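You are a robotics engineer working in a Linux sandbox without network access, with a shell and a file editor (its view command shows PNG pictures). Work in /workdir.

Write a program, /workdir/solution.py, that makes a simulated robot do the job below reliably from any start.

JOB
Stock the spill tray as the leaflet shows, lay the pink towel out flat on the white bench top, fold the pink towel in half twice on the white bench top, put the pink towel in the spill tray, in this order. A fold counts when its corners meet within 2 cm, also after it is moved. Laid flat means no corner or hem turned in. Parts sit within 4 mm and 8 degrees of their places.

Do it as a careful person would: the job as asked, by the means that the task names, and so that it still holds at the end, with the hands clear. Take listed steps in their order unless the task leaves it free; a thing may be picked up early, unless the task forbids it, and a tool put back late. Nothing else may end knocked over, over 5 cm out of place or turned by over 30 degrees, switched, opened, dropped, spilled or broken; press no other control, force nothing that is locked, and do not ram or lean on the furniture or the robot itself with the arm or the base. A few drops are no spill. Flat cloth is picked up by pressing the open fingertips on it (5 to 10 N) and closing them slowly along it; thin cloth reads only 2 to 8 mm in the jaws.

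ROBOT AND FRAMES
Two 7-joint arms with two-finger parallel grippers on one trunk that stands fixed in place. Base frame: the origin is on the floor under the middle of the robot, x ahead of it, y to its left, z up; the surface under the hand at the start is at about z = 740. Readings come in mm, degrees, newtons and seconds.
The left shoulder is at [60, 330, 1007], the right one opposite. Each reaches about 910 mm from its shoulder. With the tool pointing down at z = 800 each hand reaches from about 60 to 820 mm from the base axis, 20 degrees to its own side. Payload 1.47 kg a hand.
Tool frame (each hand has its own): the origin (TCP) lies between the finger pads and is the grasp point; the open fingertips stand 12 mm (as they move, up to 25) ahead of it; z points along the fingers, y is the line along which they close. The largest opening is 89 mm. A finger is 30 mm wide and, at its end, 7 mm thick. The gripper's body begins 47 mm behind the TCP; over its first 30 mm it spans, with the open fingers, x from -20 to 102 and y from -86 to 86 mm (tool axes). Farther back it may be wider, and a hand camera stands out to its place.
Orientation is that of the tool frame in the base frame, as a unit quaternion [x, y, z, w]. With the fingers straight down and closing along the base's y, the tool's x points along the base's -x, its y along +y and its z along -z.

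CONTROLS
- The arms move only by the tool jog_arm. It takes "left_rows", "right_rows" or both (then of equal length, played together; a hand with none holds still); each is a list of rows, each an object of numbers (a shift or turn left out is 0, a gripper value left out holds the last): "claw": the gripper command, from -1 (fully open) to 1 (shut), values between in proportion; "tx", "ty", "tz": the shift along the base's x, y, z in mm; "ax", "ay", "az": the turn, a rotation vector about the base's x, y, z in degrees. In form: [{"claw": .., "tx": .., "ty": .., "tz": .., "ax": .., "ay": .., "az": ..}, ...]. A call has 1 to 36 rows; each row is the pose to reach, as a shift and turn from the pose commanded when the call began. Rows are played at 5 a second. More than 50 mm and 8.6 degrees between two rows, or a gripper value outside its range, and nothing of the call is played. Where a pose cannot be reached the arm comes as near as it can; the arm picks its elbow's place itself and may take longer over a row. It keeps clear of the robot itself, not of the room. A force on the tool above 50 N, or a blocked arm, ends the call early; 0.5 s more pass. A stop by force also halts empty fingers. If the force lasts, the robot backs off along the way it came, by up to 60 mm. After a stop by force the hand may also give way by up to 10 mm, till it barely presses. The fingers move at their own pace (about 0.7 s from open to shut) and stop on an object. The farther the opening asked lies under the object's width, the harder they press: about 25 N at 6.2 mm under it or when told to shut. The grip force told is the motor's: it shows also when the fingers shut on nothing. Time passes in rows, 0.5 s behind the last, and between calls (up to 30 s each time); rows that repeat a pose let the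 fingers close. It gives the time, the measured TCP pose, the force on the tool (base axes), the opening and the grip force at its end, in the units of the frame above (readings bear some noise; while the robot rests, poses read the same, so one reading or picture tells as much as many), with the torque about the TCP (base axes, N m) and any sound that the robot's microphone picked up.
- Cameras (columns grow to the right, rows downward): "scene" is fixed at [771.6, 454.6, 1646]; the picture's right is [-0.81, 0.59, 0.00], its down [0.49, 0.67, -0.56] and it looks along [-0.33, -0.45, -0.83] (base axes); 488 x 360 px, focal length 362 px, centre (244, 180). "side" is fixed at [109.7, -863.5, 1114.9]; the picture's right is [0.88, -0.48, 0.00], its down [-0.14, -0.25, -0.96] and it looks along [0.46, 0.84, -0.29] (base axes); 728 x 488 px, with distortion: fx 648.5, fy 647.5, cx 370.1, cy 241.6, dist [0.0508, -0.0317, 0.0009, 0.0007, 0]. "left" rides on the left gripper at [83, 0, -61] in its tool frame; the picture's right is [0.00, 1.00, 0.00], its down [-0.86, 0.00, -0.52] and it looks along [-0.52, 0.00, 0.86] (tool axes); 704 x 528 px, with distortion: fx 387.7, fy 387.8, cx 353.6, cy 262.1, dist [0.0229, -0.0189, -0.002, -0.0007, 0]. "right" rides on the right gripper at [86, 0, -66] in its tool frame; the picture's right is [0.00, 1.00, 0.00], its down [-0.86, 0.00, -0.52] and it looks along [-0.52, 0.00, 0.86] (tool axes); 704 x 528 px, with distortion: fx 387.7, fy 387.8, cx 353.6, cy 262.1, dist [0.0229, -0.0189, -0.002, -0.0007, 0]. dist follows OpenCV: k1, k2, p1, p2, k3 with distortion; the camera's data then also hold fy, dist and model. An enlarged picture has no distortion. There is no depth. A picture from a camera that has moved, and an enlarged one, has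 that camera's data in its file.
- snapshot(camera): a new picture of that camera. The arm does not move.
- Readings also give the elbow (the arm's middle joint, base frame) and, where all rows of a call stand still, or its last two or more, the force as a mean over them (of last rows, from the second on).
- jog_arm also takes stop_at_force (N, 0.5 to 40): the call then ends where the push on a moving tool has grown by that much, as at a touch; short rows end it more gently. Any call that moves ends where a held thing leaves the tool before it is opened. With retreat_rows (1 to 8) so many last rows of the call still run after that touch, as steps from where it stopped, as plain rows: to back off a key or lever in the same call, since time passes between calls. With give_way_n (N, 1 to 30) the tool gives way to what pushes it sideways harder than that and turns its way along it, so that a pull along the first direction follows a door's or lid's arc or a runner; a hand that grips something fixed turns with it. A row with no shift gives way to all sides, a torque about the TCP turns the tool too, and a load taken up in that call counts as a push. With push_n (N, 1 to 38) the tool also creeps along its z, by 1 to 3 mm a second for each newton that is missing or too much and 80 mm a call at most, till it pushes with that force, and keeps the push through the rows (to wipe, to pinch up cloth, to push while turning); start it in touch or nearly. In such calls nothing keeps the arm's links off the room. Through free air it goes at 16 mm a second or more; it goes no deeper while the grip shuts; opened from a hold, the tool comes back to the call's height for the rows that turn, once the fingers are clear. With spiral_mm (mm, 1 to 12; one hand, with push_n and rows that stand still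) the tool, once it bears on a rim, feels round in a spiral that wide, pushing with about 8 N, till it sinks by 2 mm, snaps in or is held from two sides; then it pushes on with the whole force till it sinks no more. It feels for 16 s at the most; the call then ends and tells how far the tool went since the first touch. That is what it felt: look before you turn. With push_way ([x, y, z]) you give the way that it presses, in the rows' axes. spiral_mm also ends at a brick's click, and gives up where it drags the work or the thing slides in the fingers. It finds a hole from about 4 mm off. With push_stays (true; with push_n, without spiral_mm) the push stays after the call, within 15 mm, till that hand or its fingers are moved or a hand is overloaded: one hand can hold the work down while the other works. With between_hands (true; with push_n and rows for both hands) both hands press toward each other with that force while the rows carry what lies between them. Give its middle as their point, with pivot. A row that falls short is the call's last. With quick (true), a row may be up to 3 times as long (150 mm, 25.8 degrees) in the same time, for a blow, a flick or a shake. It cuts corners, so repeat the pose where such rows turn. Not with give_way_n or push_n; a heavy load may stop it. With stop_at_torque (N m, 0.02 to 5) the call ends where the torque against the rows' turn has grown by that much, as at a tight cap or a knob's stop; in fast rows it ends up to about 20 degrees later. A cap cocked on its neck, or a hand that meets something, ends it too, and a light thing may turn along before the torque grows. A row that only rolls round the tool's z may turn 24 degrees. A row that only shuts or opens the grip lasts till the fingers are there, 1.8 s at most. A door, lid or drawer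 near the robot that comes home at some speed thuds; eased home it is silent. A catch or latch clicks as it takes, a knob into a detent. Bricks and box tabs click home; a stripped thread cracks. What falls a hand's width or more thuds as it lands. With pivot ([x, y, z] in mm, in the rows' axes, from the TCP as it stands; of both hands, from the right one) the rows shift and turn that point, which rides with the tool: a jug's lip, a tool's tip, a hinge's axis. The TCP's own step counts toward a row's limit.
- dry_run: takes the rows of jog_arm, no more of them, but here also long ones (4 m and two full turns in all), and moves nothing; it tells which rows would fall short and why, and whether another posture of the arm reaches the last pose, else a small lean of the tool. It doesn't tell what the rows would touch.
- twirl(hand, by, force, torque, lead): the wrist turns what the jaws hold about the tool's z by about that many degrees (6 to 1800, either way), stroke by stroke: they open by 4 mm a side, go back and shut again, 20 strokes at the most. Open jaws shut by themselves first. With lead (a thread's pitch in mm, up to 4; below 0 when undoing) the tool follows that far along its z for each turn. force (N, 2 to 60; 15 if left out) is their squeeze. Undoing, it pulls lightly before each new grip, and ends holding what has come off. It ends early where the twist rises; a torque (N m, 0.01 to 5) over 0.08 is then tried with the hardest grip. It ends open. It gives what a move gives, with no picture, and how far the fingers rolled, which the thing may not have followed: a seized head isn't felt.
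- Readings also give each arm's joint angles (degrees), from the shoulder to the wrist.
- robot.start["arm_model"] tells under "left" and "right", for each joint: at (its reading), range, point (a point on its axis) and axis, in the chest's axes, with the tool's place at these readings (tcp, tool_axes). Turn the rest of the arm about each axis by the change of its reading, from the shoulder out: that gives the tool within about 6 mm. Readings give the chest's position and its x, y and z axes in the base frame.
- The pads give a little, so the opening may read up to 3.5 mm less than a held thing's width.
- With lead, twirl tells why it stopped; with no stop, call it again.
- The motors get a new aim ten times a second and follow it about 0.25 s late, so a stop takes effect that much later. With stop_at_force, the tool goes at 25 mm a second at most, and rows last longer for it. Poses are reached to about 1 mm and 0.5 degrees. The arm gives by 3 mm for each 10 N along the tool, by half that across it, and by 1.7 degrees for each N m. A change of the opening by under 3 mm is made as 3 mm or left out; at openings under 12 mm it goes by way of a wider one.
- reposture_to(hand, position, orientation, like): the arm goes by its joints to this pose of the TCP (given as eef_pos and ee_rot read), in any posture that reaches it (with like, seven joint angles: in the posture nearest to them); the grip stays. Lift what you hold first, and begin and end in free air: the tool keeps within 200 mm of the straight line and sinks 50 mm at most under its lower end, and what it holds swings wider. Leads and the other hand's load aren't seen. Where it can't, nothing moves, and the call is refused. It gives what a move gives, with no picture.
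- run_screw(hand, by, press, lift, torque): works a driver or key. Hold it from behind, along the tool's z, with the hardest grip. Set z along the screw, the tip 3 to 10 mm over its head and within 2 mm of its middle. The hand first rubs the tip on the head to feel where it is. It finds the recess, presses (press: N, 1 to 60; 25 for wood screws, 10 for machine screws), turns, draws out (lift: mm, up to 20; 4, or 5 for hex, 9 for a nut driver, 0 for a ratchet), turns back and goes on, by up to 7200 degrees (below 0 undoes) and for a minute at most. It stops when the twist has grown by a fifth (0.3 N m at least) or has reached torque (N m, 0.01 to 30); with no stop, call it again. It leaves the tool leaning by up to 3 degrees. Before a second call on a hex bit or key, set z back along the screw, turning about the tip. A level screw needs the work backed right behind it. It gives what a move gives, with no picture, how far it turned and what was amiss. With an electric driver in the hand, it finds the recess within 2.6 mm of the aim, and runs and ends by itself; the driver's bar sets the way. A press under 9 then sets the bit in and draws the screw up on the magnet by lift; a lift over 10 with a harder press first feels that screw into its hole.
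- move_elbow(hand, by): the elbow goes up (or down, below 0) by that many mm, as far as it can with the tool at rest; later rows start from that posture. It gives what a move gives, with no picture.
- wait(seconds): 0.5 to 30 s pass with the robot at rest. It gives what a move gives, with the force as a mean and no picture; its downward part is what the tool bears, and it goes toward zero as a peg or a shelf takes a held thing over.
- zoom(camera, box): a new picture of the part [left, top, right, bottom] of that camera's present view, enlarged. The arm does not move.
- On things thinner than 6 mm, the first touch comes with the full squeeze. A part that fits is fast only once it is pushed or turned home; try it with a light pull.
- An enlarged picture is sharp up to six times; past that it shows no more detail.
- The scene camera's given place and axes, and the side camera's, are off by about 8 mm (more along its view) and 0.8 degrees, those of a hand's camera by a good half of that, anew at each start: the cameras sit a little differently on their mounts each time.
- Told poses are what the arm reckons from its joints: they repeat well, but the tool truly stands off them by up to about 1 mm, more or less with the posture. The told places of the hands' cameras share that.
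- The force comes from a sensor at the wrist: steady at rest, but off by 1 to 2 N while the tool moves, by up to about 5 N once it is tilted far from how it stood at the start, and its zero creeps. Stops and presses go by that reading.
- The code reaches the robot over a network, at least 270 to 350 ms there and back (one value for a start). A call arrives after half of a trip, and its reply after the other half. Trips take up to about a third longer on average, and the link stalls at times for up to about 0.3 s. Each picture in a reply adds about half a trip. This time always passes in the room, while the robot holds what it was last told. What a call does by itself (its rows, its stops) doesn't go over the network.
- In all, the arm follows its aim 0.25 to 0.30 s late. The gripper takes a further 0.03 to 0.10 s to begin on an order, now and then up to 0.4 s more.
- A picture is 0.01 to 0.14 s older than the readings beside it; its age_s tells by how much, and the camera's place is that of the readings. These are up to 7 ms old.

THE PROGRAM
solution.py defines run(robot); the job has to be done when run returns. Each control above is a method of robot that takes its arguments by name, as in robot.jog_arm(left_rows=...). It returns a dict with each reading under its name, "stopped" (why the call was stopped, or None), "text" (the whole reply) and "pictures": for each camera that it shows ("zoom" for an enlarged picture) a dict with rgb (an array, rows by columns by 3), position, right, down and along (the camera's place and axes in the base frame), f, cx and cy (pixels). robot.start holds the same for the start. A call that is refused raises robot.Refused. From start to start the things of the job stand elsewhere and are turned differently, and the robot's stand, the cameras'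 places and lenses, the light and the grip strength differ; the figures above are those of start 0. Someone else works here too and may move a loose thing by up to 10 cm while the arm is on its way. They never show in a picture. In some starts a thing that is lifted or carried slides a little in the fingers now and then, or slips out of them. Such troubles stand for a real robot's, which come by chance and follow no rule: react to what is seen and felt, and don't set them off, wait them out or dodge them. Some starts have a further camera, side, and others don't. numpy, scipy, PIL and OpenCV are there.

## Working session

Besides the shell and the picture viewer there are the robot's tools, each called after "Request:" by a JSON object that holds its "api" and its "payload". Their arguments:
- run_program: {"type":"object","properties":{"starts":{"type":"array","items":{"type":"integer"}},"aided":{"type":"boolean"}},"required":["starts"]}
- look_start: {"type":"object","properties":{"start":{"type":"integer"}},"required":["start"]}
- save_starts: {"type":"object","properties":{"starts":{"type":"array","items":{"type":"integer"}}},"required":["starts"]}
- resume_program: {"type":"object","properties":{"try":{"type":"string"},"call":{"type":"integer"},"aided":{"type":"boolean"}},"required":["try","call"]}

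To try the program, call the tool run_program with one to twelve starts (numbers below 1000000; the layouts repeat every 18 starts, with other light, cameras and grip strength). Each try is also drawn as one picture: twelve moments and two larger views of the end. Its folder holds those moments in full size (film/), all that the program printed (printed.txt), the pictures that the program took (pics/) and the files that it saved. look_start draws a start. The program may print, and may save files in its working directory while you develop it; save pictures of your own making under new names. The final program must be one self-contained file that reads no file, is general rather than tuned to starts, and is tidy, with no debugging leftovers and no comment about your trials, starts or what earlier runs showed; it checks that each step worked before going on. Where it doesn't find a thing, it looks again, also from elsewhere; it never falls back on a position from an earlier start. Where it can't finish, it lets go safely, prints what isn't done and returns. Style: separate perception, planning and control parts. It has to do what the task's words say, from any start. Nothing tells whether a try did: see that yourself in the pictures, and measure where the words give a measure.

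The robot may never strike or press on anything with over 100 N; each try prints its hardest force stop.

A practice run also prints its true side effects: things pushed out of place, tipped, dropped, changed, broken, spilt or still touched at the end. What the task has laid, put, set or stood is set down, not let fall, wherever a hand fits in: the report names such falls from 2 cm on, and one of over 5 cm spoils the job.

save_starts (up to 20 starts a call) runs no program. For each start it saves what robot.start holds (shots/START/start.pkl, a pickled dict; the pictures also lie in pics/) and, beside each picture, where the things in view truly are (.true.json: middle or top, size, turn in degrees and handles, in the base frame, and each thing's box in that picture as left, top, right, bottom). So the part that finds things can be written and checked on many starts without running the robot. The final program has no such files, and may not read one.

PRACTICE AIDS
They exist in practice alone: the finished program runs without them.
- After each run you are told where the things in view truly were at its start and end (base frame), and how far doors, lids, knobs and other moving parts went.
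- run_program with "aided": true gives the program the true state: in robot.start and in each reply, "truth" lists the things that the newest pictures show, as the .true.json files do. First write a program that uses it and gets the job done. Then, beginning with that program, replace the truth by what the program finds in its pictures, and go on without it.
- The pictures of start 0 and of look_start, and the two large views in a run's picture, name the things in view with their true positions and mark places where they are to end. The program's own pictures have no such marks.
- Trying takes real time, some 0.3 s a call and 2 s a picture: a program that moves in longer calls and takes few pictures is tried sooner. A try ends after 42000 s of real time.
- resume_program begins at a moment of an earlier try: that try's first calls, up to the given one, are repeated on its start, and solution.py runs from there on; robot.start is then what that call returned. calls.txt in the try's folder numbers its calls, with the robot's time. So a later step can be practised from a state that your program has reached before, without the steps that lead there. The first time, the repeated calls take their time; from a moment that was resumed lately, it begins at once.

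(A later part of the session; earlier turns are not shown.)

```bash
cd /workdir; cat src/r_towel.py
```

```text
# ======================================================================================
# The job: the towel
# ======================================================================================

EMPTY_READING = 2.0
FIRM_READING = 4.2
THICKEST_READING = 32.0
TAUT_FORCE = 0.7
DIAGONAL_SPAN = 385.0
SURE = -4.0
MOST_GOES = 30


class Mishap(Exception):
    """The towel was not as expected, or was missed or lost."""


class TowelHands:
    """Looking at the towel, and taking, moving and letting go of it."""

    def __init__(self, worker):
        self.worker, self.rig, self.world = worker, worker.rig, worker.world
        self.pinched_at = {}
        self.misses = 0

    def observe(self, folds=0):
        """The whole towel, seen from above."""
        for attempt in range(8):
            if self.world.towel is None:
                self.search()
            box = cv2.boxPoints(cv2.minAreaRect(self.world.towel.astype(np.float32)))
            level = (self.world.levels_at(box.mean(0)) + [BENCH_Z])[0]
            middle = at_height(box.mean(0), level)
            hand = "left" if middle[1] > -110 else "right"
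            easy = middle_yaw(hand, middle)
            yaw = easy + wrap(bearing(min(box[1] - box[0], box[2] - box[1], key=norm)) - easy, 180)
            pose = viewing(hand, middle, 430 + 25 * (attempt // 2), yaw + 30 * (attempt // 3), slant=24)
            cloth = spot_cloth(self.worker.look_from_above(hand, pose), 2 ** folds * TOWEL_LAYER, level)
            self.world.towel = cloth and hull_of(cloth.outline)
            if cloth and cloth.is_whole and (norm(cloth.middle - middle[:2]) < 70 or attempt > 1):
                return cloth
        raise Trouble("the towel could not be seen as a whole")

    def search(self):
        for hand in HANDS:
            cloths = [cloth for cloth in map(spot_cloth, self.worker.sweep(hand)) if cloth and cloth.cover > 0.12]
            if cloths:
                self.world.towel = hull_of(max(cloths, key=lambda cloth: cloth.cover).outline)
                return
        raise Trouble("the towel was not found")

    def holding(self):
        return [hand for hand in HANDS if EMPTY_READING < self.rig.opening(hand) < THICKEST_READING]

    def approach(self, poses):
        """Bring these hands over their poses, open; the other one stays out of the way."""
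        for hand in HANDS:
            if hand not in poses:
                self.worker.park(hand)
        for hand, pose in poses.items():
            self.worker.swing_over(hand, pose.shifted(-6 * (len(poses) - 1) * pose.lean), elbow_out=True)
        if self.rig.follow({hand: [hovering(pose)] for hand, pose in poses.items()},
                           openings=dict.fromkeys(poses, FULL_OPENING)):
            raise Mishap

    def check_place(self, cloth, poses, layers):
        """How far from where it was seen each hand finds the towel, from just over its pose."""
        self.approach(poses)
        shifts = {}
        for hand, pose in poses.items():
            near = spot_cloth(self.rig.look(hand), layers * TOWEL_LAYER)
            shifts[hand] = near and near.shift_from(cloth, pose.pos[:2])
            if shifts[hand] is None:
                raise Mishap
        return shifts

    def take(self, cloth, poses, pinch):
        """Pinch the towel, if it still lies as it was seen."""
        shifts = self.check_place(cloth, poses, pinch.layers)
        self.pinch({hand: pose.shifted(shifts[hand]) for hand, pose in poses.items()}, pinch)

    def take_end(self, cloth, spines):
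        """Pinch the strip's end, if it still lies as it was seen. Returns the spots as they were found."""
        def poses():
            return {hand: spine.pose(*TAKE_END) for hand, spine in spines.items()}

        spines = in_step(spines, self.check_place(cloth, poses(), END_PINCH.layers))
        self.pinch(poses(), END_PINCH)
        return spines

    def pinch(self, poses, pinch):
        """Press the open fingertips on the cloth and close them slowly along it."""
        openings = [pinch.opening] * 10 + list(np.arange(pinch.opening - 4, 11.9, -4)) + [0.0] * 4
        self.rig.follow({hand: [pose.shifted(-(20 + 2 * pinch.layers) * pose.axes[:, 2])] for hand, pose in poses.items()},
                        speed=150, openings=dict.fromkeys(poses, pinch.opening))
        overloaded = self.rig.press(poses, openings, pinch.push)
        self.rig.grip(dict.fromkeys(poses, FULL_OPENING if overloaded else 0.0))
        if not all(pinch.least < self.rig.opening(hand) < THICKEST_READING for hand in poses):
            self.misses += 1
            self.release(poses, FULL_OPENING if overloaded else pinch.opening)
            raise Mishap
        self.pinched_at, self.misses = poses, 0

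    def follow_edge(self, cloth, spines, expected, layers):
        """How far the towel's edge has been drawn along at each hand's spot of it, since it was seen."""
        shifts = {}
        for hand, spine in spines.items():
            edge = cloth.edge_near(spine.pos[:2], spine.way)
            now = spot_cloth(self.rig.look(hand), layers * TOWEL_LAYER)
            if now:
                rough = now.edge_near(edge + expected, spine.way) - edge
                fine = now.shift_from(replace(cloth, outline=cloth.outline + rough), edge + rough + 35 * spine.way, 30)
                if fine is not None:
                    shifts[hand] = rough + fine
        if not shifts:
            raise Mishap
        return shifts

    def lower_edge(self, expected):
        """The towel's edge that lies about there on the bench, and how many of its corners the hands see bare."""
        tips = {}
        for hand in HANDS:
            cloth = spot_cloth(self.rig.look(hand))
            for tip in cloth.tips() if cloth else ():
                if tip.doubt < 1.0 and norm(tip.xy - expected.spot(hand)[:2]) < 80:
                    tips[hand] = tip
        if not tips:
            raise Mishap
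        return long_side(tips), len(tips)

    def let_go(self, spines, steps):
        """Open the fingers that have laid the towel down, by these steps."""
        self.rig.play({hand: [leaning_out(hand, pose) for pose in spine.poses(steps)] for hand, spine in spines.items()},
                      [step[3] for step in steps], repeat=2)
        self.leave(spines)

    def carry(self, paths, speed=120.0):
        if self.rig.follow(paths, speed) or not set(paths) <= set(self.holding()):
            raise Mishap

    def release(self, hands, opening):
        """Open the fingers slowly, and lift them off the towel."""
        self.rig.open_slowly(hands, opening)
        self.leave(hands)

    def smooth_down(self, hands, hold=None):
        """Let go with the fingertips lightly on the cloth, so that they smooth out the pleat of the pinch."""
        loose = max(self.rig.opening(hand) for hand in hands) + 9
        drifts = hold and {hand: 0.4 * hold.outward(hand) for hand in hands}
        self.rig.press(hands, [0.0] * 3 + list(np.linspace(loose, 62.0, 11)), 2.5, drifts)
        self.leave(hands)

    def leave(self, hands):
        poses = {hand: self.rig.pose(hand) for hand in hands}
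        self.rig.follow({hand: [drawn_in(hand, pose.shifted(shift)) for shift in (40 * UP, at_height(-2 * pose.lean, 110))]
                         for hand, pose in poses.items()}, speed=100)

    def stretch(self, room, hold, span):
        """Draw the hands apart till the hanging towel is taut between them. Returns their distance."""
        def pull():
            return (self.rig.force("right")[1] - self.rig.force("left")[1]) / 2

        slack = pull()
        while pull() - slack < TAUT_FORCE and span < 440:
            span += 9.0
            self.carry(hold.paths([hanging(room, span)] * 3))
        return span - max(pull() - slack - 1.0, 0.0) / 0.35

    def hang_up(self, room, cloth, hold, pinch):
        """Hang the towel taut between the hands. Returns their distance."""
        self.take(cloth, hold.pinches, pinch)
        lines = hold.lifting(room)
        self.carry(hold.paths(lines), 150)
        self.pinched_at = {}
        return self.stretch(room, hold, lines[-1].span)

    def put_back(self, hands):
        """Take what these hands still hold back to where they pinched it."""
        self.rig.follow({hand: [self.pinched_at[hand].shifted(z * UP) for z in (40, 4)] for hand in hands}, 120)
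        self.smooth_down(hands)

    def trail(self, room, hand):
        """Hang the towel from one hand and draw it out on the bench; the other hand lets go."""
        self.rig.grip({OTHER[hand]: FULL_OPENING})
        self.worker.park(OTHER[hand])
        lift, wipe, draw = trailing(room, hand, self.rig.pose(hand))
        self.world.towel = hull_of([pose.pos[:2] + aside for pose in draw for aside in ([-60, 0], [60, 0])])
        for path, least in ((lift, EMPTY_READING), (wipe, FIRM_READING), (draw, EMPTY_READING)):
            if self.rig.opening(hand) > least:
                self.rig.move(hand, *path, speed=130)
        self.release([hand], self.rig.opening(hand) + 40)


class Folder:
    """Takes the towel through its steps, going back to spreading it whenever its shape is not as it should be."""

    def __init__(self, worker):
        self.worker, self.rig, self.world = worker, worker.rig, worker.world
        self.hands = TowelHands(worker)
        self.folds = None
        self.fold_faces = None
        self.notes = []
        self.poor_passes = 0

    def finish(self):
        for _ in range(MOST_GOES):
            cloth = self.hands.observe(self.folds or 0)
            if self.folds:
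                self.notes = [(corner, SURE) for corner in self.loose_corners(cloth)]
            if self.folds is None or not cloth.has_folds(self.folds):
                self.folds = 0 if cloth.has_folds(0) else None
            if self.folds == 2:
                self.world.tray = self.worker.find_tray()
                if outside_by(self.world.well, cloth.outline).max() < 6:
                    return
            room = Room(self.world)
            try:
                step = {0: self.fold_once, 1: self.fold_again, 2: self.put_in_tray}.get(self.folds)
                if step is None or not step(room, cloth):
                    self.spread(room, cloth)
            except (Mishap, self.rig.robot.Refused):
                self.recover(room)
        raise Trouble("the towel would not lie as it should")

    def loose_corners(self, cloth):
        """Where the folded towel's own corners lie on each other."""
        return cloth.side_facing(-self.fold_faces)[self.folds - 1:2]

    def steps_left(self):
        steps = ["lay the towel out flat", "fold it in half", "fold it in half again", "put it in the tray"]
        return steps[0 if self.folds is None else self.folds + 1:]

    def recover(self, room):
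        """Let go of the towel: where it was taken, if it has not come far from there, or else drawn out."""
        holding = self.hands.holding()
        for hand in set(HANDS) - set(holding):
            self.rig.grip({hand: FULL_OPENING})
            self.worker.park(hand)
        if holding and all(hand in self.hands.pinched_at and self.rig.pose(hand).pos[2] < 920 for hand in holding):
            self.hands.put_back(holding)
        elif holding:
            self.trail(room, holding[0])

    def spread(self, room, cloth):
        """Make one move toward a flat towel. Trailed by a corner, it shows the opposite one; hung by those two,
        it lies as two triangles; and hung by one side, it can be laid flat."""
        pinch = (TOP_PINCH if cloth.is_doubled else TIP_PINCH).after(self.hands.misses)
        hold = choose_hold(room, cloth, self.notes, pinch) if self.poor_passes < 4 and cloth.cover > 0.29 else None
        if hold is None:
            self.shake_out(room, cloth, pinch)
        else:
            self.poor_passes += 1.0 if cloth.cover < 0.85 else 0.5
            self.draw_out(room, cloth, hold, pinch)

    def draw_out(self, room, cloth, hold, pinch):
        """Hang the towel taut between two tips and draw it out on the bench."""
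        self.notes = self.notes + [(pose.pos[:2], 1.0) for pose in hold.pinches.values()]
        span = self.hands.hang_up(room, cloth, hold, pinch)
        diagonal = span > DIAGONAL_SPAN
        if diagonal:
            hold = replace(hold, side=-1.0)
        plan = laying(room, hold, span)
        if plan is None:
            raise Mishap
        there, drawing = plan
        self.hands.carry(hold.paths(there), 100)
        self.world.towel = hull_of([line.spot(hand)[:2] for line in (drawing[0], drawing[-1]) for hand in HANDS])
        self.hands.carry(hold.paths(drawing))
        self.notes = [(self.rig.pose(hand).pos[:2], SURE if diagonal else 1.2) for hand in HANDS]
        self.rig.follow({hand: [self.rig.pose(hand).at_z(LAY_Z - 3)] for hand in HANDS}, speed=60)
        self.hands.smooth_down(HANDS, hold)

    def shake_out(self, room, cloth, pinch):
        """Hang the towel from one spot of its top layer and trail it along the bench."""
        choice = choose_spot(room, cloth, self.notes, pinch)
        if choice is None:
            raise Trouble("no hand can get at the towel")
        hand, pose = choice
        self.notes = self.notes + [(pose.pos[:2], 3.0)]
        self.hands.approach({hand: pose})
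        self.hands.pinch({hand: pose}, pinch)
        self.trail(room, hand)

    def trail(self, room, hand):
        self.hands.trail(room, hand)
        self.notes, self.poor_passes = [], 0

    def fold_once(self, room, cloth):
        """Take one long side of the flat towel onto the other. False if it does not lie where that can be done."""
        pinch = TIP_PINCH.after(self.hands.misses)
        hold = hold_for_halving(room, cloth, pinch)
        if hold is None or cloth.outline[:, 0].min() < self.world.front_x + 10:
            return False
        span = self.hands.hang_up(room, cloth, hold, pinch)
        lines = laying_half(room, span)
        y = lines[0].middle[1]
        self.world.towel = rectangle((TOWEL_SHORT / 2, TOWEL_LONG), (LOWER_EDGE_X + TOWEL_SHORT / 4, y))
        self.hands.carry(hold.paths(lines), 100)
        edge, _ = self.hands.lower_edge(Line(np.array([LOWER_EDGE_X, y, BENCH_Z]), 90.0, TOWEL_LONG))
        self.hands.carry(hold.paths(bringing_back(edge, span)[:1]), 70)
        edge, corners = self.hands.lower_edge(edge)
        if corners < 2:
            raise Mishap
        self.hands.carry(hold.paths(bringing_back(edge, span)[1:]), 70)
        self.hands.smooth_down(HANDS, hold)
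        self.folds, self.fold_faces, self.notes = 1, heading(0.0), []
        return True

    def fold_again(self, room, cloth):
        """Take one end of the strip onto the other. False if it does not lie where that can be done."""
        plan = folding(room, cloth)
        if plan is None:
            return False
        starts, goals, drawn = plan
        starts = self.hands.take_end(cloth, starts)
        self.hands.carry({hand: [starts[hand].pose(*RAISE_END)] + goals[hand].shifted(drawn).poses(DRAW_BACK)
                          for hand in HANDS}, 70)
        goals = in_step(goals, self.hands.follow_edge(cloth, goals, drawn, END_PINCH.layers))
        self.hands.carry(stepping(goals, TURN_OVER), 70)
        self.hands.let_go(goals, LET_END_GO)
        self.worker.park("left")
        self.folds, self.fold_faces, self.notes = 2, -goals["left"].way, []
        self.world.towel = hull_of(np.vstack([rectangle((90, 90), goal.pos[:2] - 60 * goal.way) for goal in goals.values()]))
        return True

    def put_in_tray(self, room, cloth):
        """Lift the folded towel and set it down in the tray's well. False if it does not lie for that."""
        plan = into_tray(room, cloth, -self.fold_faces)
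        if plan is None:
            return False
        start, goal = plan[0].pose(*TAKE_STACK), plan[1]
        down = goal.poses(LAY_IN)
        self.hands.take(cloth, {"right": start}, STACK_PINCH)
        self.rig.move("right", start.shifted(80 * UP), speed=50)
        self.hands.pinched_at = {}
        self.hands.carry({"right": swinging(start, down[0]) + down[:1]}, 100)
        self.world.towel = self.world.well
        self.hands.carry({"right": down[1:]}, 40)
        self.hands.let_go({"right": goal}, LET_STACK_GO)
        self.fold_faces = -goal.way
        return True
```

```bash
cd /workdir; cat src/i_cloth_plan.py
```

```text
# ======================================================================================
# Planning: room for handling the towel
# ======================================================================================

HANG_Z = 1160.0
LAY_Z = 772.0
SHUT = 10.0
ARMS_APART, WRISTS_APART = 85.0, 180.0


@dataclass(frozen=True)
class Pinch:
    """How cloth is taken: from which opening, with what push, on how many layers, the least it then reads,
    and how far inside a tip."""
    opening: float
    push: float
    layers: int
    least: float
    inset: float = 0.0

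    @property
    def z(self):
        return BENCH_Z + fingertip_lead(0) + 0.55 * self.layers * TOWEL_LAYER

    def after(self, misses):
        """The wider and firmer pinch that is tried after so many misses."""
        return replace(self, opening=min(self.opening + 8 * (misses % 4), 86.0), push=self.push + misses % 4)


def is_steady(hand, pose):
    """Near the shoulder, fingers that lean away from it bring two pairs of joints in line, and the arm may swing."""
    outward = (pose.pos - SHOULDER[hand])[:2]
    return norm(outward) > 520 or pose.lean @ unit(outward) < 3


def pinch_poses(hand, xy, way, pinch, lean=0.0):
    """The poses at xy that close across this way and lean along it, the one that winds the wrist less first."""
    middle = middle_yaw(hand, xy)
    yaws = sorted((wound(hand, xy, bearing(way) + turn) for turn in (0, 180)), key=lambda yaw: abs(yaw - middle))
    poses = [Pose(at_height(xy, pinch.z), yaw, lean * way) for yaw in yaws]
    return [pose for pose in poses if can_take(hand, pose) and is_steady(hand, pose)]


def hovering(pose):
    """Where a hand checks the towel's place before it comes down to this pose."""
    return pose.shifted(at_height(-1.5 * pose.lean, LOOK_BACK))


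def leaning_out(hand, pose):
    """The pose, its fingers leant so that the wrist is neither out of reach nor right over the shoulder."""
    outward, distance = unit((pose.pos - SHOULDER[hand])[:2]), norm((pose.pos - SHOULDER[hand])[:2])
    pose = replace(pose, lean=pose.lean - max(210.0 - distance, 0.0) / 4.3 * outward)
    leant = (replace(pose, lean=pose.lean + angle * outward) for angle in np.arange(0.0, 31.0, 3.0))
    return next((option for option in leant if in_reach(hand, option.shifted(10 * outward))), pose)


class Room:
    """The space that the towel and the hands have on the bench."""

    def __init__(self, world):
        self.world = world
        self.obstacles = Obstacles(world.solids(towel=False))

    def is_bare(self, xy):
        """Whether this is a spot of the bench top itself."""
        return xy[0] > self.world.front_x + 8 and self.world.levels_at(xy) != [] and outside_by(
            rectangle(TRAY_SIZE), self.world.tray.to_local(xy))[0] > 0

    def fits(self, paths, opening, gap=8.0):
        """Whether the hands can go these ways in step, clear of the things on the bench and of each other."""
        if not all(can_take(hand, pose) for hand, path in paths.items() for pose in path):
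            return False
        points = hand_points(opening)
        for poses in zip(*paths.values()):
            if self.obstacles.gap([pose.to_base(points) for pose in poses]) < gap:
                return False
            grippers = [pose.to_base(points[points[:, 2] > -90]) for pose in poses]
            wrists = [pose.to_base([0, 0, -WRIST_BEHIND_TCP])[:2] for pose in poses]
            arms = [np.linspace(SHOULDER[hand][:2], wrist, 20) for hand, wrist in zip(paths, wrists)]
            if len(poses) == 2 and (least_distance(*grippers) < 14 or norm(wrists[0] - wrists[1]) < WRISTS_APART
                                    or least_distance(*arms) < ARMS_APART):
                return False
        return True

    def fits_pinch(self, poses, pinch):
        return (self.fits({hand: [pose] for hand, pose in poses.items()}, pinch.opening)
                and self.fits({hand: [hovering(pose)] for hand, pose in poses.items()}, FULL_OPENING))

    @property
    def hanging_spot(self):
        """Where the right hand holds the towel up: well over the bench, and left of the tray."""
        return np.array([min(self.world.front_x + 190, 470.0),
                         max(tray_solid(self.world.tray)[:, 1].max() + 60, -30.0)])


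def least_distance(first, second):
    return cKDTree(first).query(second)[0].min()


# ======================================================================================
# Planning: spreading the towel
# ======================================================================================

# The first takes all that lies at a tip; the second takes only the top layer of a folded towel.
TIP_PINCH = Pinch(44.0, 7.0, 1, 2.2, 18.0)
TOP_PINCH = Pinch(36.0, 6.0, 2, 2.2, 50.0)
TAUT_SHORTFALL = 48.0
FOLDING_Y, NEAREST_X, FARTHEST_X = 215.0, 610.0, 702.0
LEAST_PROMISE = 0.33


@dataclass(frozen=True)
class Line:
    """Two hands side by side: their middle, the bearing from the right one to the left one, and their distance."""
    middle: np.ndarray
    way: float
    span: float

    def spot(self, hand):
        return self.middle + at_height(SIDE[hand] * self.span / 2 * heading(self.way), 0.0)

    def splay(self, hand):
        """How a hand leans to keep the wrists apart."""
        return -SIDE[hand] * max(WRISTS_APART + 25 - self.span, 0.0) / 8.4 * heading(self.way)

    def toward(self, other, share):
        return Line(*(a + share * (b - a) for a, b in
                      ((self.middle, other.middle), (self.way, other.way), (self.span, other.span))))


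@dataclass(frozen=True)
class Hold:
    """The towel held by two tips. side is 1 where its body lies to the left of the line, else -1; the yaws,
    counted from the line's bearing, point each hand along its corner's diagonal."""
    pinches: dict
    line: Line
    side: float
    yaws: dict

    def paths(self, lines):
        return {hand: [leaning_out(hand, Pose(line.spot(hand), line.way + self.yaws[hand], line.splay(hand)))
                       for line in lines] for hand in HANDS}

    def outward(self, hand):
        """The way that a hand's corner points when the towel is laid down."""
        return unit([self.side, SIDE[hand]])

    def lifting(self, room):
        """The lines from the pinches up to where the towel hangs free."""
        span = float(np.clip(self.line.span - 14, 150.0, 316.0))
        low = Line(self.line.middle + 70 * UP, max(self.line.way, 18.0), span)
        high = Line(low.middle + 170 * UP, low.way, max(span, 190.0))
        return [low] + [high.toward(hanging(room, high.span), share) for share in np.linspace(0, 1, 7)]


def hanging(room, span):
    return Line(at_height(room.hanging_spot + [0, span / 2], HANG_Z), 90.0, span)


def body_side(cloth, left, right):
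    """1 if the towel lies to the left of the line from the right spot to the left one, else -1."""
    return 1.0 if (cloth.middle - right) @ across(left - right) > 0 else -1.0


def holds_on(room, cloth, tips, pinch):
    """The ways in which the hands can take these tips, one each, and hang the towel up."""
    spots = {hand: tip.xy + pinch.inset * tip.inward for hand, tip in tips.items()}
    between = spots["left"] - spots["right"]
    line = Line(at_height((spots["left"] + spots["right"]) / 2, pinch.z), 90 + wrap(bearing(between) - 90),
                norm(between))
    side = body_side(cloth, spots["left"], spots["right"])
    diagonals = {"right": 45 * side, "left": 180 - 45 * side}
    for leans in ((0, 0), (0, -10), (10, 10), (8, -16), (18, 18)):
        for poses in itertools.product(*(pinch_poses(hand, spots[hand], tips[hand].inward, pinch, lean)
                                         for hand, lean in zip(HANDS, leans))):
            pinches = dict(zip(HANDS, poses))
            hold = Hold(pinches, line, side, {
                hand: pose.yaw - line.way + wrap(line.way + diagonals[hand] - bearing(tips[hand].inward))
                for hand, pose in pinches.items()})
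            if room.fits_pinch(pinches, pinch) and room.fits(hold.paths(hold.lifting(room)), SHUT):
                yield hold


def ranked_tips(cloth, notes):
    """The towel's tips, likeliest corner first. Each note is a spot and the doubt that it adds to a tip there."""
    tips = [replace(tip, doubt=max(tip.doubt + sum(more for spot, more in notes if norm(tip.xy - spot) < 50), -3.5))
            for tip in cloth.tips()]
    return sorted(tips, key=lambda tip: tip.doubt)


def pair_chances(cloth, first, second):
    """How likely two tips are the ends of a long side, of a short side and of a diagonal.
    How far apart they are tells the more, the more open the towel lies."""
    distance = norm(first.xy - second.xy)
    lengths, spreads = np.array([368.0, 273.0, 452.0]), np.array([9.0, 7.0, 16.0])
    straight = np.interp(cloth.cover, [0.3, 0.6, 0.9], [0.1, 0.6, 0.9])
    densities = (straight * np.exp(-0.5 * ((distance - lengths) / spreads) ** 2) / (2.5 * spreads)
                 + (1 - straight) * 2 * distance / lengths ** 2 * (distance < lengths + spreads))
    corners = 1 / ((1 + np.exp(first.doubt)) * (1 + np.exp(second.doubt)))
    weights = corners * densities / 3
    return weights / (weights.sum() + (1 - corners) * np.interp(distance, [380, 420], [1 / 380, 1 / 3000]))


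def overhang(cloth, first, second):
    """How much of the towel lies on the lesser side of the line through two tips."""
    offsets = (cloth.outline - first.xy) @ across(unit(second.xy - first.xy))
    return min(offsets.max(), -offsets.min())


def choose_hold(room, cloth, notes, pinch):
    """The two-handed hold that promises most, or None. A side promises less if other cloth may lie across it,
    or if it cannot be laid down with a wipe over the bench's edge."""
    tips = [tip for tip in ranked_tips(cloth, notes) if room.is_bare(tip.xy + pinch.inset * tip.inward)]
    options = []
    for left, right in itertools.permutations(tips, 2):
        between = left.xy - right.xy
        if norm(between) > 95 and unit(between)[1] > -0.5:
            sides = np.array([1.0, 0.85] if body_side(cloth, left.xy, right.xy) > 0 else [0.9, 0.5])
            sides *= [1.0, 0.5 if cloth.cover > 0.985 else 1.0]
            sides *= np.interp(overhang(cloth, left, right), [30, 70], [1.0, 0.6])
            options.append((pair_chances(cloth, left, right) @ [*sides, 0.5], {"left": left, "right": right}))
    for promise, pair in sorted(options, key=lambda option: -option[0]):
        for hold in holds_on(room, cloth, pair, pinch) if promise > LEAST_PROMISE else ():
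            if room.fits(hold.paths([hanging(room, 420.0)]), SHUT) and all(laying(room, hold, span) for span in (230, 340, 450)):
                return hold
    return None


def laying(room, hold, span):
    """The lines that take the hanging towel to the bench, and those that draw it out there; or None.

    Drawn away from the robot, it is first let down before the bench's edge, which wipes its lower corners out.
    """
    length = TOWEL_SHORT if span > (TOWEL_LONG + TOWEL_SHORT) / 2 - TAUT_SHORTFALL else TOWEL_LONG
    front, y = room.world.front_x, hanging(room, span).middle[1]
    y = max(y, FOLDING_Y) if length == TOWEL_SHORT else y
    for shorter, aside in itertools.product((0, 30, 60, 90, 130), (0, 40, 80)):
        if hold.side > 0:
            end = np.clip(front + length + 22, NEAREST_X, FARTHEST_X) - shorter
            there = [(front - 40, length + 50), (front - 40, length - 75)]
            drawing = [(front + 50, length - 75), (0.45 * front + 0.55 * end, 0.46 * length), (end - 80, 45)]
        else:
            end = max(front + (70 if length == TOWEL_SHORT else 20), 325.0)
            start = min(end + length + 40, FARTHEST_X) - shorter
            there = [(start, length + 30), (start, length + 5)]
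            drawing = [(start - 45, length - 25), ((start + end) / 2, 0.53 * length), (end + 80, 55)]
        drawing += [(end - 25 * hold.side, 12), (end, 0), (end - 6 * hold.side, 0)]
        there, drawing = ([Line(np.array([x, y + aside, min(LAY_Z + z, HANG_Z)]), 90.0, span) for x, z in steps]
                          for steps in (there, drawing))
        if room.fits(hold.paths(there + drawing), TIP_PINCH.opening):
            return there, drawing
    return None


def choose_spot(room, cloth, notes, pinch):
    """A hand and its pose for taking the towel at one spot, at a tip or else anywhere; or None."""
    spots = [(tip.xy + pinch.inset * tip.inward, tip.inward) for tip in ranked_tips(cloth, notes)]
    spots += [(cloth.middle + share * (xy - cloth.middle), unit(cloth.middle - xy))
              for share in (0.7, 0.4, 0.1) for xy in cloth.outline[::25]]
    for (xy, way), hand in itertools.product(spots, HANDS):
        on_rack = TRAY_TOP - BENCH_Z if room.world.levels_at(xy)[-1:] == [TRAY_TOP] else 0.0
        for pose in pinch_poses(hand, xy, way, pinch):
            if xy[0] > room.world.front_x + 12 and room.fits_pinch({hand: pose.shifted(on_rack * UP)}, pinch):
                return hand, pose.shifted(on_rack * UP)
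    return None


def trailing(room, hand, pose):
    """One hand's ways to lift the towel clear by one spot, to wipe its tail over the bench's edge,
    and to draw it out to the left."""
    (x, y), before = room.hanging_spot, room.world.front_x - 30
    lift = [pose.pos + 100 * UP, pose.at_z(HANG_Z).pos, (x, y, HANG_Z + 70)]
    wipe = [(before, y, HANG_Z + 70), (before, y, HANG_Z - 20), (x - 70, y, HANG_Z - 20)]
    draw = [(x, y + 70, HANG_Z - 45), (x + 10, y + 230, 985), (x, y + 420, 790), (x, y + 435, LAY_Z)]
    return [[drawn_in(hand, leaning_out(hand, Pose(np.array(stop), pose.yaw))) for stop in way] for way in (lift, wipe, draw)]


# ======================================================================================
# Planning: folding the towel and putting it in the tray
# ======================================================================================

@dataclass(frozen=True)
class Spine:
    """A spot of a fold or an edge, on the surface; the way that it faces; and the yaw and the sideways lean of a
    hand that holds it there.

    A step gives the place of the outer fingertip, ahead of that spot and above the surface, then the fingers' lean
    toward the towel, and their opening.
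    """
    pos: np.ndarray
    way: np.ndarray
    yaw: float
    splay: np.ndarray = field(default_factory=lambda: np.zeros(2))

    def pose(self, ahead, up, lean, opening):
        axes = turn3(at_height(lean * across(self.way), 0.0)) @ Pose(self.pos, self.yaw, self.splay).axes
        fingertip = self.pos + at_height(ahead * self.way, up)
        to_middle = opening / 2 * axes[:, 1] * np.sign(axes[:2, 1] @ -self.way)
        return Pose.from_axes(fingertip + to_middle - fingertip_lead(opening) * axes[:, 2], axes, self.yaw)

    def poses(self, steps):
        return [self.pose(*step) for step in steps]

    def shifted(self, shift):
        return replace(self, pos=self.pos + at_height(shift, 0.0))


def stepping(spines, steps):
    return {hand: spine.poses(steps) for hand, spine in spines.items()}


def letting_go(steps, width):
    """The steps that follow these: the inner finger stays as a backstop, so the cloth can only fall outward."""
    ahead, up, lean, _ = steps[-1]
    out, rise = width * heading(max(-lean, 0))
    return tuple((ahead + share * out, up + share * rise + higher, lean, SHUT + share * width)
                 for share, higher in ((0.22, 0), (0.44, 0), (0.67, 3), (0.86, 8), (1.0, 16)))


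def peering(room, hand, point, outward, elevation):
    """A hand's pose for looking at a point from that side and so steeply, or None."""
    for distance, most_slant in itertools.product((250, 310, 200), (38, 52, 62)):
        level, up = distance * heading(elevation)
        eye, slant = point + at_height(level * outward, up), (elevation - 90) * outward
        easy = middle_yaw(hand, eye)
        yaw = easy + np.clip(wrap(bearing(slant) - easy), -135, 135)
        pose = Pose(eye, yaw, slant - np.clip(slant @ heading(yaw), 12, most_slant) * heading(yaw))
        pose = replace(pose, pos=eye - pose.axes @ CAMERA_IN_TOOL)
        if pose.pos[2] > BENCH_Z + 55 and is_steady(hand, pose) and room.fits({hand: [pose]}, FULL_OPENING, gap=20.0):
            return pose
    return None


# Corners are looked at from these sides, counted from their diagonal, and this steeply.
SIGHTS = ((0, 84), (42, 62), (30, 42), (20, 28), (-20, 28), (0, 47), (-30, 42), (-42, 62), (0, 65))


def inspection(room, point, outward):
    """The hand that can look at a corner from the most sides, and its poses for that."""
    options = [(hand, [pose for side, elevation in SIGHTS
                       if (pose := peering(room, hand, point, turn2(side) @ outward, elevation))]) for hand in HANDS]
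    return max(options, key=lambda option: len(option[1]) + 0.5 * (option[0] == "right"))


# The first fold: the towel, hung by a long side, is laid out half way, and that side is brought back over it.
# The steps give the hands' distance behind the edge that lies on the bench, and their height.
LOWER_EDGE_X, LONG_SPAN = 395.0, 339.0
LAY_HALF = ((170, 90), (145, 104))
BRING_BACK = ((142, 104), (120, 110), (87, 92), (56, 64), (34, 38), (19, 18), (13, 3))
# The upper layer will lie inside the second fold, where it gains in length.
INNER_LEAD = 7.0


def laying_half(room, span):
    """The lines that wipe the hanging towel's lower half over the bench's edge and draw it out."""
    front, y = room.world.front_x, max(hanging(room, span).middle[1], FOLDING_Y)
    steps = [(front - 40, TOWEL_SHORT + 50), (front - 40, TOWEL_SHORT - 75), (front + 50, TOWEL_SHORT - 75)]
    steps += [(LOWER_EDGE_X + behind, z) for behind, z in LAY_HALF]
    return [Line(np.array([x, y, LAY_Z + z]), 90.0, span) for x, z in steps]


def hold_for_halving(room, cloth, pinch):
    """A hold on a long side of the flat towel that has the cameras facing outward, or None."""
    tips = [min(cloth.tips(), key=lambda tip: norm(tip.xy - corner)) for corner in cloth.corners()]
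    for left, right in sorted((tips[:2], tips[2:]), key=lambda pair: pair[1].xy[1] - pair[0].xy[1]):
        for hold in holds_on(room, cloth, {"left": left, "right": right}, pinch):
            paths = hold.paths(laying_half(room, LONG_SPAN))
            if all(heading(paths[hand][0].yaw) @ hold.outward(hand) > 0 for hand in HANDS) and room.fits(paths, SHUT):
                return hold
    return None


def long_side(tips):
    """The long side that faces the robot, from one or both of its corners."""
    hand, tip = next(iter(tips.items()))
    way = bearing(tips["left"].xy - tips["right"].xy) if len(tips) == 2 else bearing(tip.inward) + 90 + 45 * SIDE[hand]
    middle = np.mean([tip.xy - SIDE[hand] * TOWEL_LONG / 2 * heading(way) for hand, tip in tips.items()], 0)
    return Line(at_height(middle, BENCH_Z), way, TOWEL_LONG)


def bringing_back(edge, span):
    """The lines that take the held side onto the one that lies on the bench."""
    middle = edge.middle[:2] + INNER_LEAD * heading(edge.way)
    return [Line(at_height(middle + behind * heading(edge.way - 90), LAY_Z + z), edge.way, span)
            for behind, z in BRING_BACK]


# The second fold: both hands take the strip's right end, draw the strip back till they both reach its left end,
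# and turn the one over onto the other. They take it so far from its loose side, and lean apart to give the wrists room.
LANES, SPLAY, MEETING_Y = {"left": 114.0, "right": 30.0}, 12.0, 220.0
END_PINCH = Pinch(56.0, 8.0, 2, 3.5)
TAKE_END, RAISE_END = (5, 5, 12, END_PINCH.opening), (-16, 40, 8, SHUT)
DRAW_BACK = ((-203, 110, -10, SHUT), (-238, 150, -10, SHUT), (-133, 168, 0, SHUT))
TURN_OVER = ((-100, 135, 4, SHUT), (-64, 100, 10, SHUT), (-40, 55, 10, SHUT), (-27, 27, 12, SHUT), (-20, 14, 12, SHUT))
LET_END_GO = letting_go(TURN_OVER, 36.0)
# So much cloth is gathered in the jaws, and unfolds as it is let go.
GATHERED = {"left": 38.0, "right": 35.0}


def folding(room, cloth):
    """Each hand's spot at the strip's end that is taken and at the other, and how far that is drawn; or None."""
    first, last = sorted(cloth.side_facing(heading(180))[:2], key=lambda corner: corner[1])
    way = unit(last - first)
    starts, goals = {}, {}
    for hand, lane in LANES.items():
        start, goal = (cloth.edge_near(corner - lane * across(way), end * way) for corner, end in ((first, -1), (last, 1)))
        inward = SIDE[hand] * across(way)
        starts[hand] = Spine(at_height(start, BENCH_Z), -way, wound(hand, start, bearing(inward)), SPLAY * inward)
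        goals[hand] = replace(starts[hand], pos=at_height(goal - GATHERED[hand] * way, BENCH_Z + 2 * TOWEL_LAYER), way=way)
    drawn = way * min(MEETING_Y - last[1], 0)
    paths = {hand: starts[hand].poses((TAKE_END, RAISE_END))
             + goals[hand].shifted(drawn).poses(DRAW_BACK + TURN_OVER + LET_END_GO) for hand in HANDS}
    fit = way[1] > 0.95 and all(room.fits({hand: path}, END_PINCH.opening) for hand, path in paths.items())
    return (starts, goals, drawn) if fit else None


def in_step(spines, shifts):
    """The hands' spots, each shifted; across their way both are shifted alike, so as not to stretch the edge."""
    mean = np.mean(list(shifts.values()), 0)
    return {hand: spine.shifted(mean + (shifts.get(hand, mean) - mean) @ spine.way * spine.way)
            for hand, spine in spines.items()}


# The right hand gathers the folded towel's open end into a pleat, which keeps its four corners together. The hanging
# fold is let down at one end of the well, and the fingers lean outward, so that the pleat springs open before it lands.
STACK_PINCH = Pinch(66.0, 14.0, 4, 12.5)
TAKE_STACK, STACK_LANE = (2, 6, 5, STACK_PINCH.opening), 55.0
LAY_IN = ((-186, 170, 0, SHUT), (-186, 113, 0, SHUT), (-146, 99, -10, SHUT), (-106, 72, -24, SHUT), (-72, 46, -36, SHUT),
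          (-57, 34, -36, SHUT))
LET_STACK_GO = letting_go(LAY_IN, 66.0)
END_IN_WELL = 85.0
CARRY_Z = 1050.0


def swinging(start, goal):
    """The right hand's way across, high enough for the hanging towel to clear what stands in the tray."""
    return [drawn_in("right", start.toward(goal, share).at_z(CARRY_Z)) for share in np.linspace(0, 1, 9)]


def into_tray(room, cloth, way):
    """Where the folded towel's open end, which faces that way, is taken and where it is to lie in the well; or None.
    Its corners are best seen there if they lie away from the rack."""
    tray, corners = room.world.tray, cloth.side_facing(way)
    way = unit(corners[0] + corners[1] - corners[2] - corners[3])
    edge = cloth.edge_near(corners[1] - STACK_LANE * across(way), way)
    options = []
    for end, turn in itertools.product((-1, 1), (90, -90)):
        onward = end * heading(tray.yaw)
        aside = (edge - cloth.middle) @ across(way) - 10
        xy = tray.to_base(WELL_CENTRE) + END_IN_WELL * onward + aside * across(onward)
        start = Spine(at_height(edge, BENCH_Z), way, wound("right", edge, bearing(way) + turn))
        goal = Spine(at_height(xy, TRAY_FLOOR), onward, wound("right", xy, bearing(onward) + turn))
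        if room.fits_pinch({"right": start.pose(*TAKE_STACK)}, STACK_PINCH) and all(
                room.fits({"right": [goal.pose(*step)]}, step[3], gap=2.0) for step in LAY_IN + LET_STACK_GO):
            sights = inspection(room, at_height(xy + STACK_LANE * across(onward), TRAY_FLOOR), turn2(45) @ onward)[1]
            options.append((len(sights) - 1.2 * end, start, goal))
    return max(options, key=lambda option: option[0])[1:] if options else None
```

```bash
cd /workdir; cat dev/ft.py; python3 dev/ft.py '129_*'
```

```text
"""ft.py runs : table of the fold attempts"""
import re,sys,glob
import numpy as np
def table(pats):
  rows=[]
  for run in [r for a in pats for r in sorted(glob.glob('/workdir/runs/'+a),key=lambda r:int(r.split('start')[1]))]:
    if not glob.glob(run+'/log.txt'): continue
    for part in open(run+'/log.txt').read().split('\nPAR ')[1:]:
        R=dict(run=run,start=run.split('start')[1],par=eval(part.split('\n')[0].split(' ',1)[1]),ev=[],rel=[],sides=[],at=[],read=[])
        for l in part.splitlines()[1:]:
            m=re.search(r'\[(\d+) t\d+\] observe f(\d).*ang (\S+) sides \[(.*?)\]',l)
            if m:
                if m[2]=='0' and R['ev'][-1:]!=['pinch'] : break
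                r=re.search(r'REL (\[\[.*?\]\])',l)
                if r: R['rel'].append(eval(r[1])); R['sides'].append([int(x) for x in m[4].split()]); R['at'].append(int(m[1])); R['ev'].append(('a%s '%m[3] if m[2]=='1' else '')+r[1].replace(' ','').replace('],[','|')[1:-1]+(' M'+re.search(r'max (\d+)',l)[1] if 'max' in l else '')+('W' if 'well' in l else ' d%d'%(R['sides'][-1][0]-R['sides'][-1][2]) if m[2]=='2' else ''))
                if 'well' in l: break
            m=re.search(r"take \{.*?\} \{'l': (\S+), 'r': (\S+)\}",l)
            if m: R['ev'].append('%s/%s'%(m[1],m[2])); R['read'].append((float(m[1]),float(m[2])))
            m=re.search(r"scoop \{'r': \((\S+),",l)
            if m: R['ev'].append('sc'+m[1])
            m=re.match(r'  (REJECTED|NO PLAN)',l)
            if m: R['ev'].append(m[1][:5]); break
            if 'MISHAP' in l: R['ev'].append(l.split()[-1])
            if 'Error' in l: R['ev'].append(l[:30])
        R['n']=re.search(r'\[(\d+)',part); R['n']=R['n'] and R['n'][1]; rows.append(R)
  return rows
if __name__=='__main__':
    for R in sorted(table(sys.argv[1:]),key=lambda R:str(list(R['par'].values())[0])): print(R['start']+'@'+str(R['n']),''.join(map(str,R['par'].values())),*R['ev'])
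72@300 A0 4.8/4.8 a-6 [1,14|-6,1] a-6 [1,14|-6,1] 11.1/8.0 [4,-8|-9,4|-20,8] M28 d-1 [7,-8|-5,5|-10,11] M25W
72@729 A0 4.0/4.8 a5 [8,17|-1,-2] a6 [8,17|-1,-2] 8.4/6.7 [-2,-2|6,-17|-11,-14] M17 d7 [3,-5|4,-16|-11,-11] M16W
72@1059 A0 4.8/3.6 a-4 [7,14|-6,-2] a-4 [7,14|-6,-2] 6.1/8.0 [0,-8|-13,10|-21,7] M26 d8 [19,-16|6,4|-4,5] M31W
73@295 A0 4.8/4.1 a-3 [12,12|1,4] a-3 [12,12|1,4] 9.1/11.3 [4,1|2,-2|-3,-11] M14 d-11 [12,-9|5,-10|0,-18] M17W
73@625 A0 4.8/4.1 a-3 [4,9|-1,-1] a-3 [4,9|-1,-1] 11.3/10.3 [-1,0|-6,2|-23,-2] M23 d3 [0,-6|-9,-5|-23,-2] M24W
73@908 A0 4.8/4.3 a-10 [0,9|-2,3] a-10 [0,9|-2,3] 11.3/7.2 [3,-4|-10,10|-19,12] M26 d-1 [5,-16|-15,3|-29,11] M43W
73@1195 A0 4.8/4.1 a0 [11,13|-3,0] a0 [11,13|-3,0] 7.2/10.3 [1,-4|-9,4|-16,-17] M23 d1 [2,-7|-13,2|-26,-5] M28W
75@206 A0 4.1/4.3 a3 [6,12|5,1] a3 [6,12|5,1] 10.8/9.2 [-1,6|-2,-2|-19,-14] M27 d6 [6,-2|1,-10|-16,-11] M23W
75@494 A0 7.1/4.1 a-3 [7,14|1,1] a-3 [7,14|1,1] 9.9/10.4 [1,1|-3,0|-14,-8] M17 d-13 [10,-2|9,-3|2,-6] M10W
75@810 A0 3.6/4.3 a7 [7,11|-1,0] a8 [7,11|-1,0] 10.8/8.0 [-1,0|8,-12|-13,-9] M22 d29 [-2,-4|7,-17|-14,-3] M25W
75@1093 A0 4.8/4.1 a-7 [10,14|1,0] a-7 [10,14|1,0] 10.4/8.0 [2,0|2,2|-15,-5] M18 d-11 [14,-10|13,-10|4,-13] M17W
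76@302 A0 NO PL
76@325 A0 3.5/4.8 a2 [2,14|5,0] a2 [2,14|5,0] 7.7/9.0 [-1,5|27,-8|13,-6] M30 d4 carry [5,-10|-11,22|1,5] M35 d-24 REJEC
76@582 A0 6.1/5.1 a-7 [10,13|-1,0] a-7 [10,13|-1,0] 8.3/8.3 [2,-3|-5,8|-28,4] M30 d-7 carry [5,-6|5,47|0,48] M54 d6 REJEC
76@838 A0 6.1/5.1 a-1 [11,12|-2,0] a-1 [11,12|-2,0] 10.2/9.3 [0,-2|-2,-2|-24,-11] M26 d10 carry [5,-7|9,-20|4,-38] M38 d-25 REJEC
77@299 A0 4.8/3.6 a-4 [6,12|2,-4] a-4 [6,12|2,-4] 10.8/8.1 [-3,0|-10,10|-19,8] M20 d-3 [9,-8|5,2|-5,3] M18W
77@588 A0 3.6/4.8 a4 [3,13|-1,5] a4 [3,13|-1,5] 10.8/10.5 [3,0|-2,-10|-13,-10] M18 d18 [9,-7|6,-22|-10,-18] M22W
77@936 A0 3.9/4.8 a7 [2,10|6,1] a7 [2,10|6,1] 10.8/9.9 [0,7|-3,0|-21,-2] M23 d0 [2,-3|-3,-8|-23,-4] M24W
77@None A0
78@267 A0 pinch 5.6/6.0
78@307 A0 5.6/4.8 a1 [5,7|-7,-6] a1 [5,7|-7,-6] 9.7/8.0 [-2,-3|17,-16|3,-19] M23 d-18 [9,-4|22,-16|11,-19] M26W
78@632 A0 7.1/4.8 a-5 [9,13|1,-4] a-5 [9,13|1,-4] 11.2/7.1 [1,-4|-12,6|-19,1] M21 d-11 [9,-8|-9,8|-13,9] M27W
78@1113 A0 4.1/5.6 a-7 [9,11|2,3] a-7 [9,11|2,3] 8.8/7.6 [4,1|4,-6|-15,-9] M21 d-16 [17,-7|15,-12|-2,-11] M19W
79@262 A0 4.1/4.3 a2 [-10,10|2,-2] a2 [-10,10|2,-2] 7.5/8.1 [-2,3|6,6|-11,14] M19 d8 [-13,-3|111,151]W
79@516 A0 6.4/4.1 a0 [3,18|1,0] a0 [3,18|1,0] 11.3/8.4 [3,-3|-11,9|-15,12] M23 d4 [7,1|1,19|-3,32] M32W
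79@859 A0 pinch 4.9/4.1 carry
79@917 A0 4.9/3.5 a-2 [4,13|4,-4] a-3 [4,13|4,-4] 11.3/10.4 [-4,2|-20,21|-31,20] M37 d12 [9,1|-20,27|-27,31] M46W
79@1126 A0 6.1/5.2 a-10 [2,12|-4,-3] a-10 [2,12|-4,-3] 10.4/7.2 [-3,-6|-19,10|-32,6] M32 d-15 [9,-13|-15,14|-22,16] M42W
80@379 A0 6.4/5.6 a-5 [0,17|-5,2] a-5 [0,17|-5,2] 10.4/8.0 [0,-6|-21,7|-26,6] M29 d20 [6,-10|-29,19|-29,20] M46W
80@620 A0 4.1/6.4 a6 [3,14|-5,1] a6 [3,14|-5,1] 9.2/9.7 [0,-4|-2,-14|-21,-17] M26 d16 [4,-9|1,-20|-17,-18] M24W
80@920 A0 6.4/5.2 a-3 [10,14|8,0] a-3 [10,14|8,0] 8.8/8.4 [1,1|-6,3|-24,1] M25 d-4 [11,-3|3,5|-2,1] M13W
80@1198 A0 6.0/4.3 a-7 [5,13|4,0] a-7 [5,13|4,0] 10.4/9.9 [0,0|-5,2|-41,1] M41 d-12 [7,-3|3,0|-20,1] M27W
81@218 A0 5.2/3.6 a-4 [1,13|2,-3] a-4 [1,13|2,-3] 10.9/6.8 [-3,1|-10,16|-21,18] M27 d4 [4,1|-4,19|-16,24] M30W
81@514 A0 NO PL
81@695 A0 4.7/3.9 a0 [13,14|1,-3] a0 [13,14|1,-3] 9.1/10.4 [0,-2|-9,9|-24,2] M24 d0 [11,-15|-9,2|-24,0] M38W
81@972 A0 4.7/3.9 a-3 [5,16|6,-5] a-3 [5,16|6,-5] 6.0/10.9 [-5,2|-21,21|-41,14] M43 d15 [5,-14|-24,26|-39,28] M60W
81@1186 A0 4.7/3.9 a-6 [4,9|-1,-9] a-6 [4,9|-1,-9] 10.9/10.4
82@282 A0 7.3/5.6 a-6 [4,14|-3,0] a-5 [4,14|-3,0] 10.6/7.9 [0,-3|3,-10|-11,-9] M14 d-18 [14,-8|14,-13|0,-8] M18W
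82@568 A0 4.0/5.0 a7 [3,12|2,-1] a7 [3,12|2,-1] 10.9/7.6 [-2,2|14,-12|-3,-8] M20 d17 [8,-2|18,-18|2,-14] M25W
82@907 A0 5.3/5.9 a5 [-3,8|5,0] a5 [-3,8|5,0] 7.9/6.9 [0,5|21,-4|2,-9] M23 d4 [-4,-1|16,-12|-6,1] M26W
83@265 A0 4.0/4.5 a4 [7,10|0,4] a4 [7,10|0,4] 10.9/9.1 [4,0|2,-2|-11,-7] M16 d4 [8,-7|-1,-7|-16,-3] M24W
83@582 A0 4.0/6.1 a6 [6,11|5,3] a6 [6,11|5,3] 9.6/8.8 [2,6|9,-9|-14,-9] M23 d7 [2,5|3,-14|-21,-5] M26W
83@883 A0 5.6/4.5 a7 [5,14|-5,0] a7 [5,14|-5,0] 10.4/4.5 [-2,-4|14,-19|-8,-21] M23 d16 [12,-11|21,-28|-4,-19] M34W
83@1176 A0 6.7/5.1 carry
```

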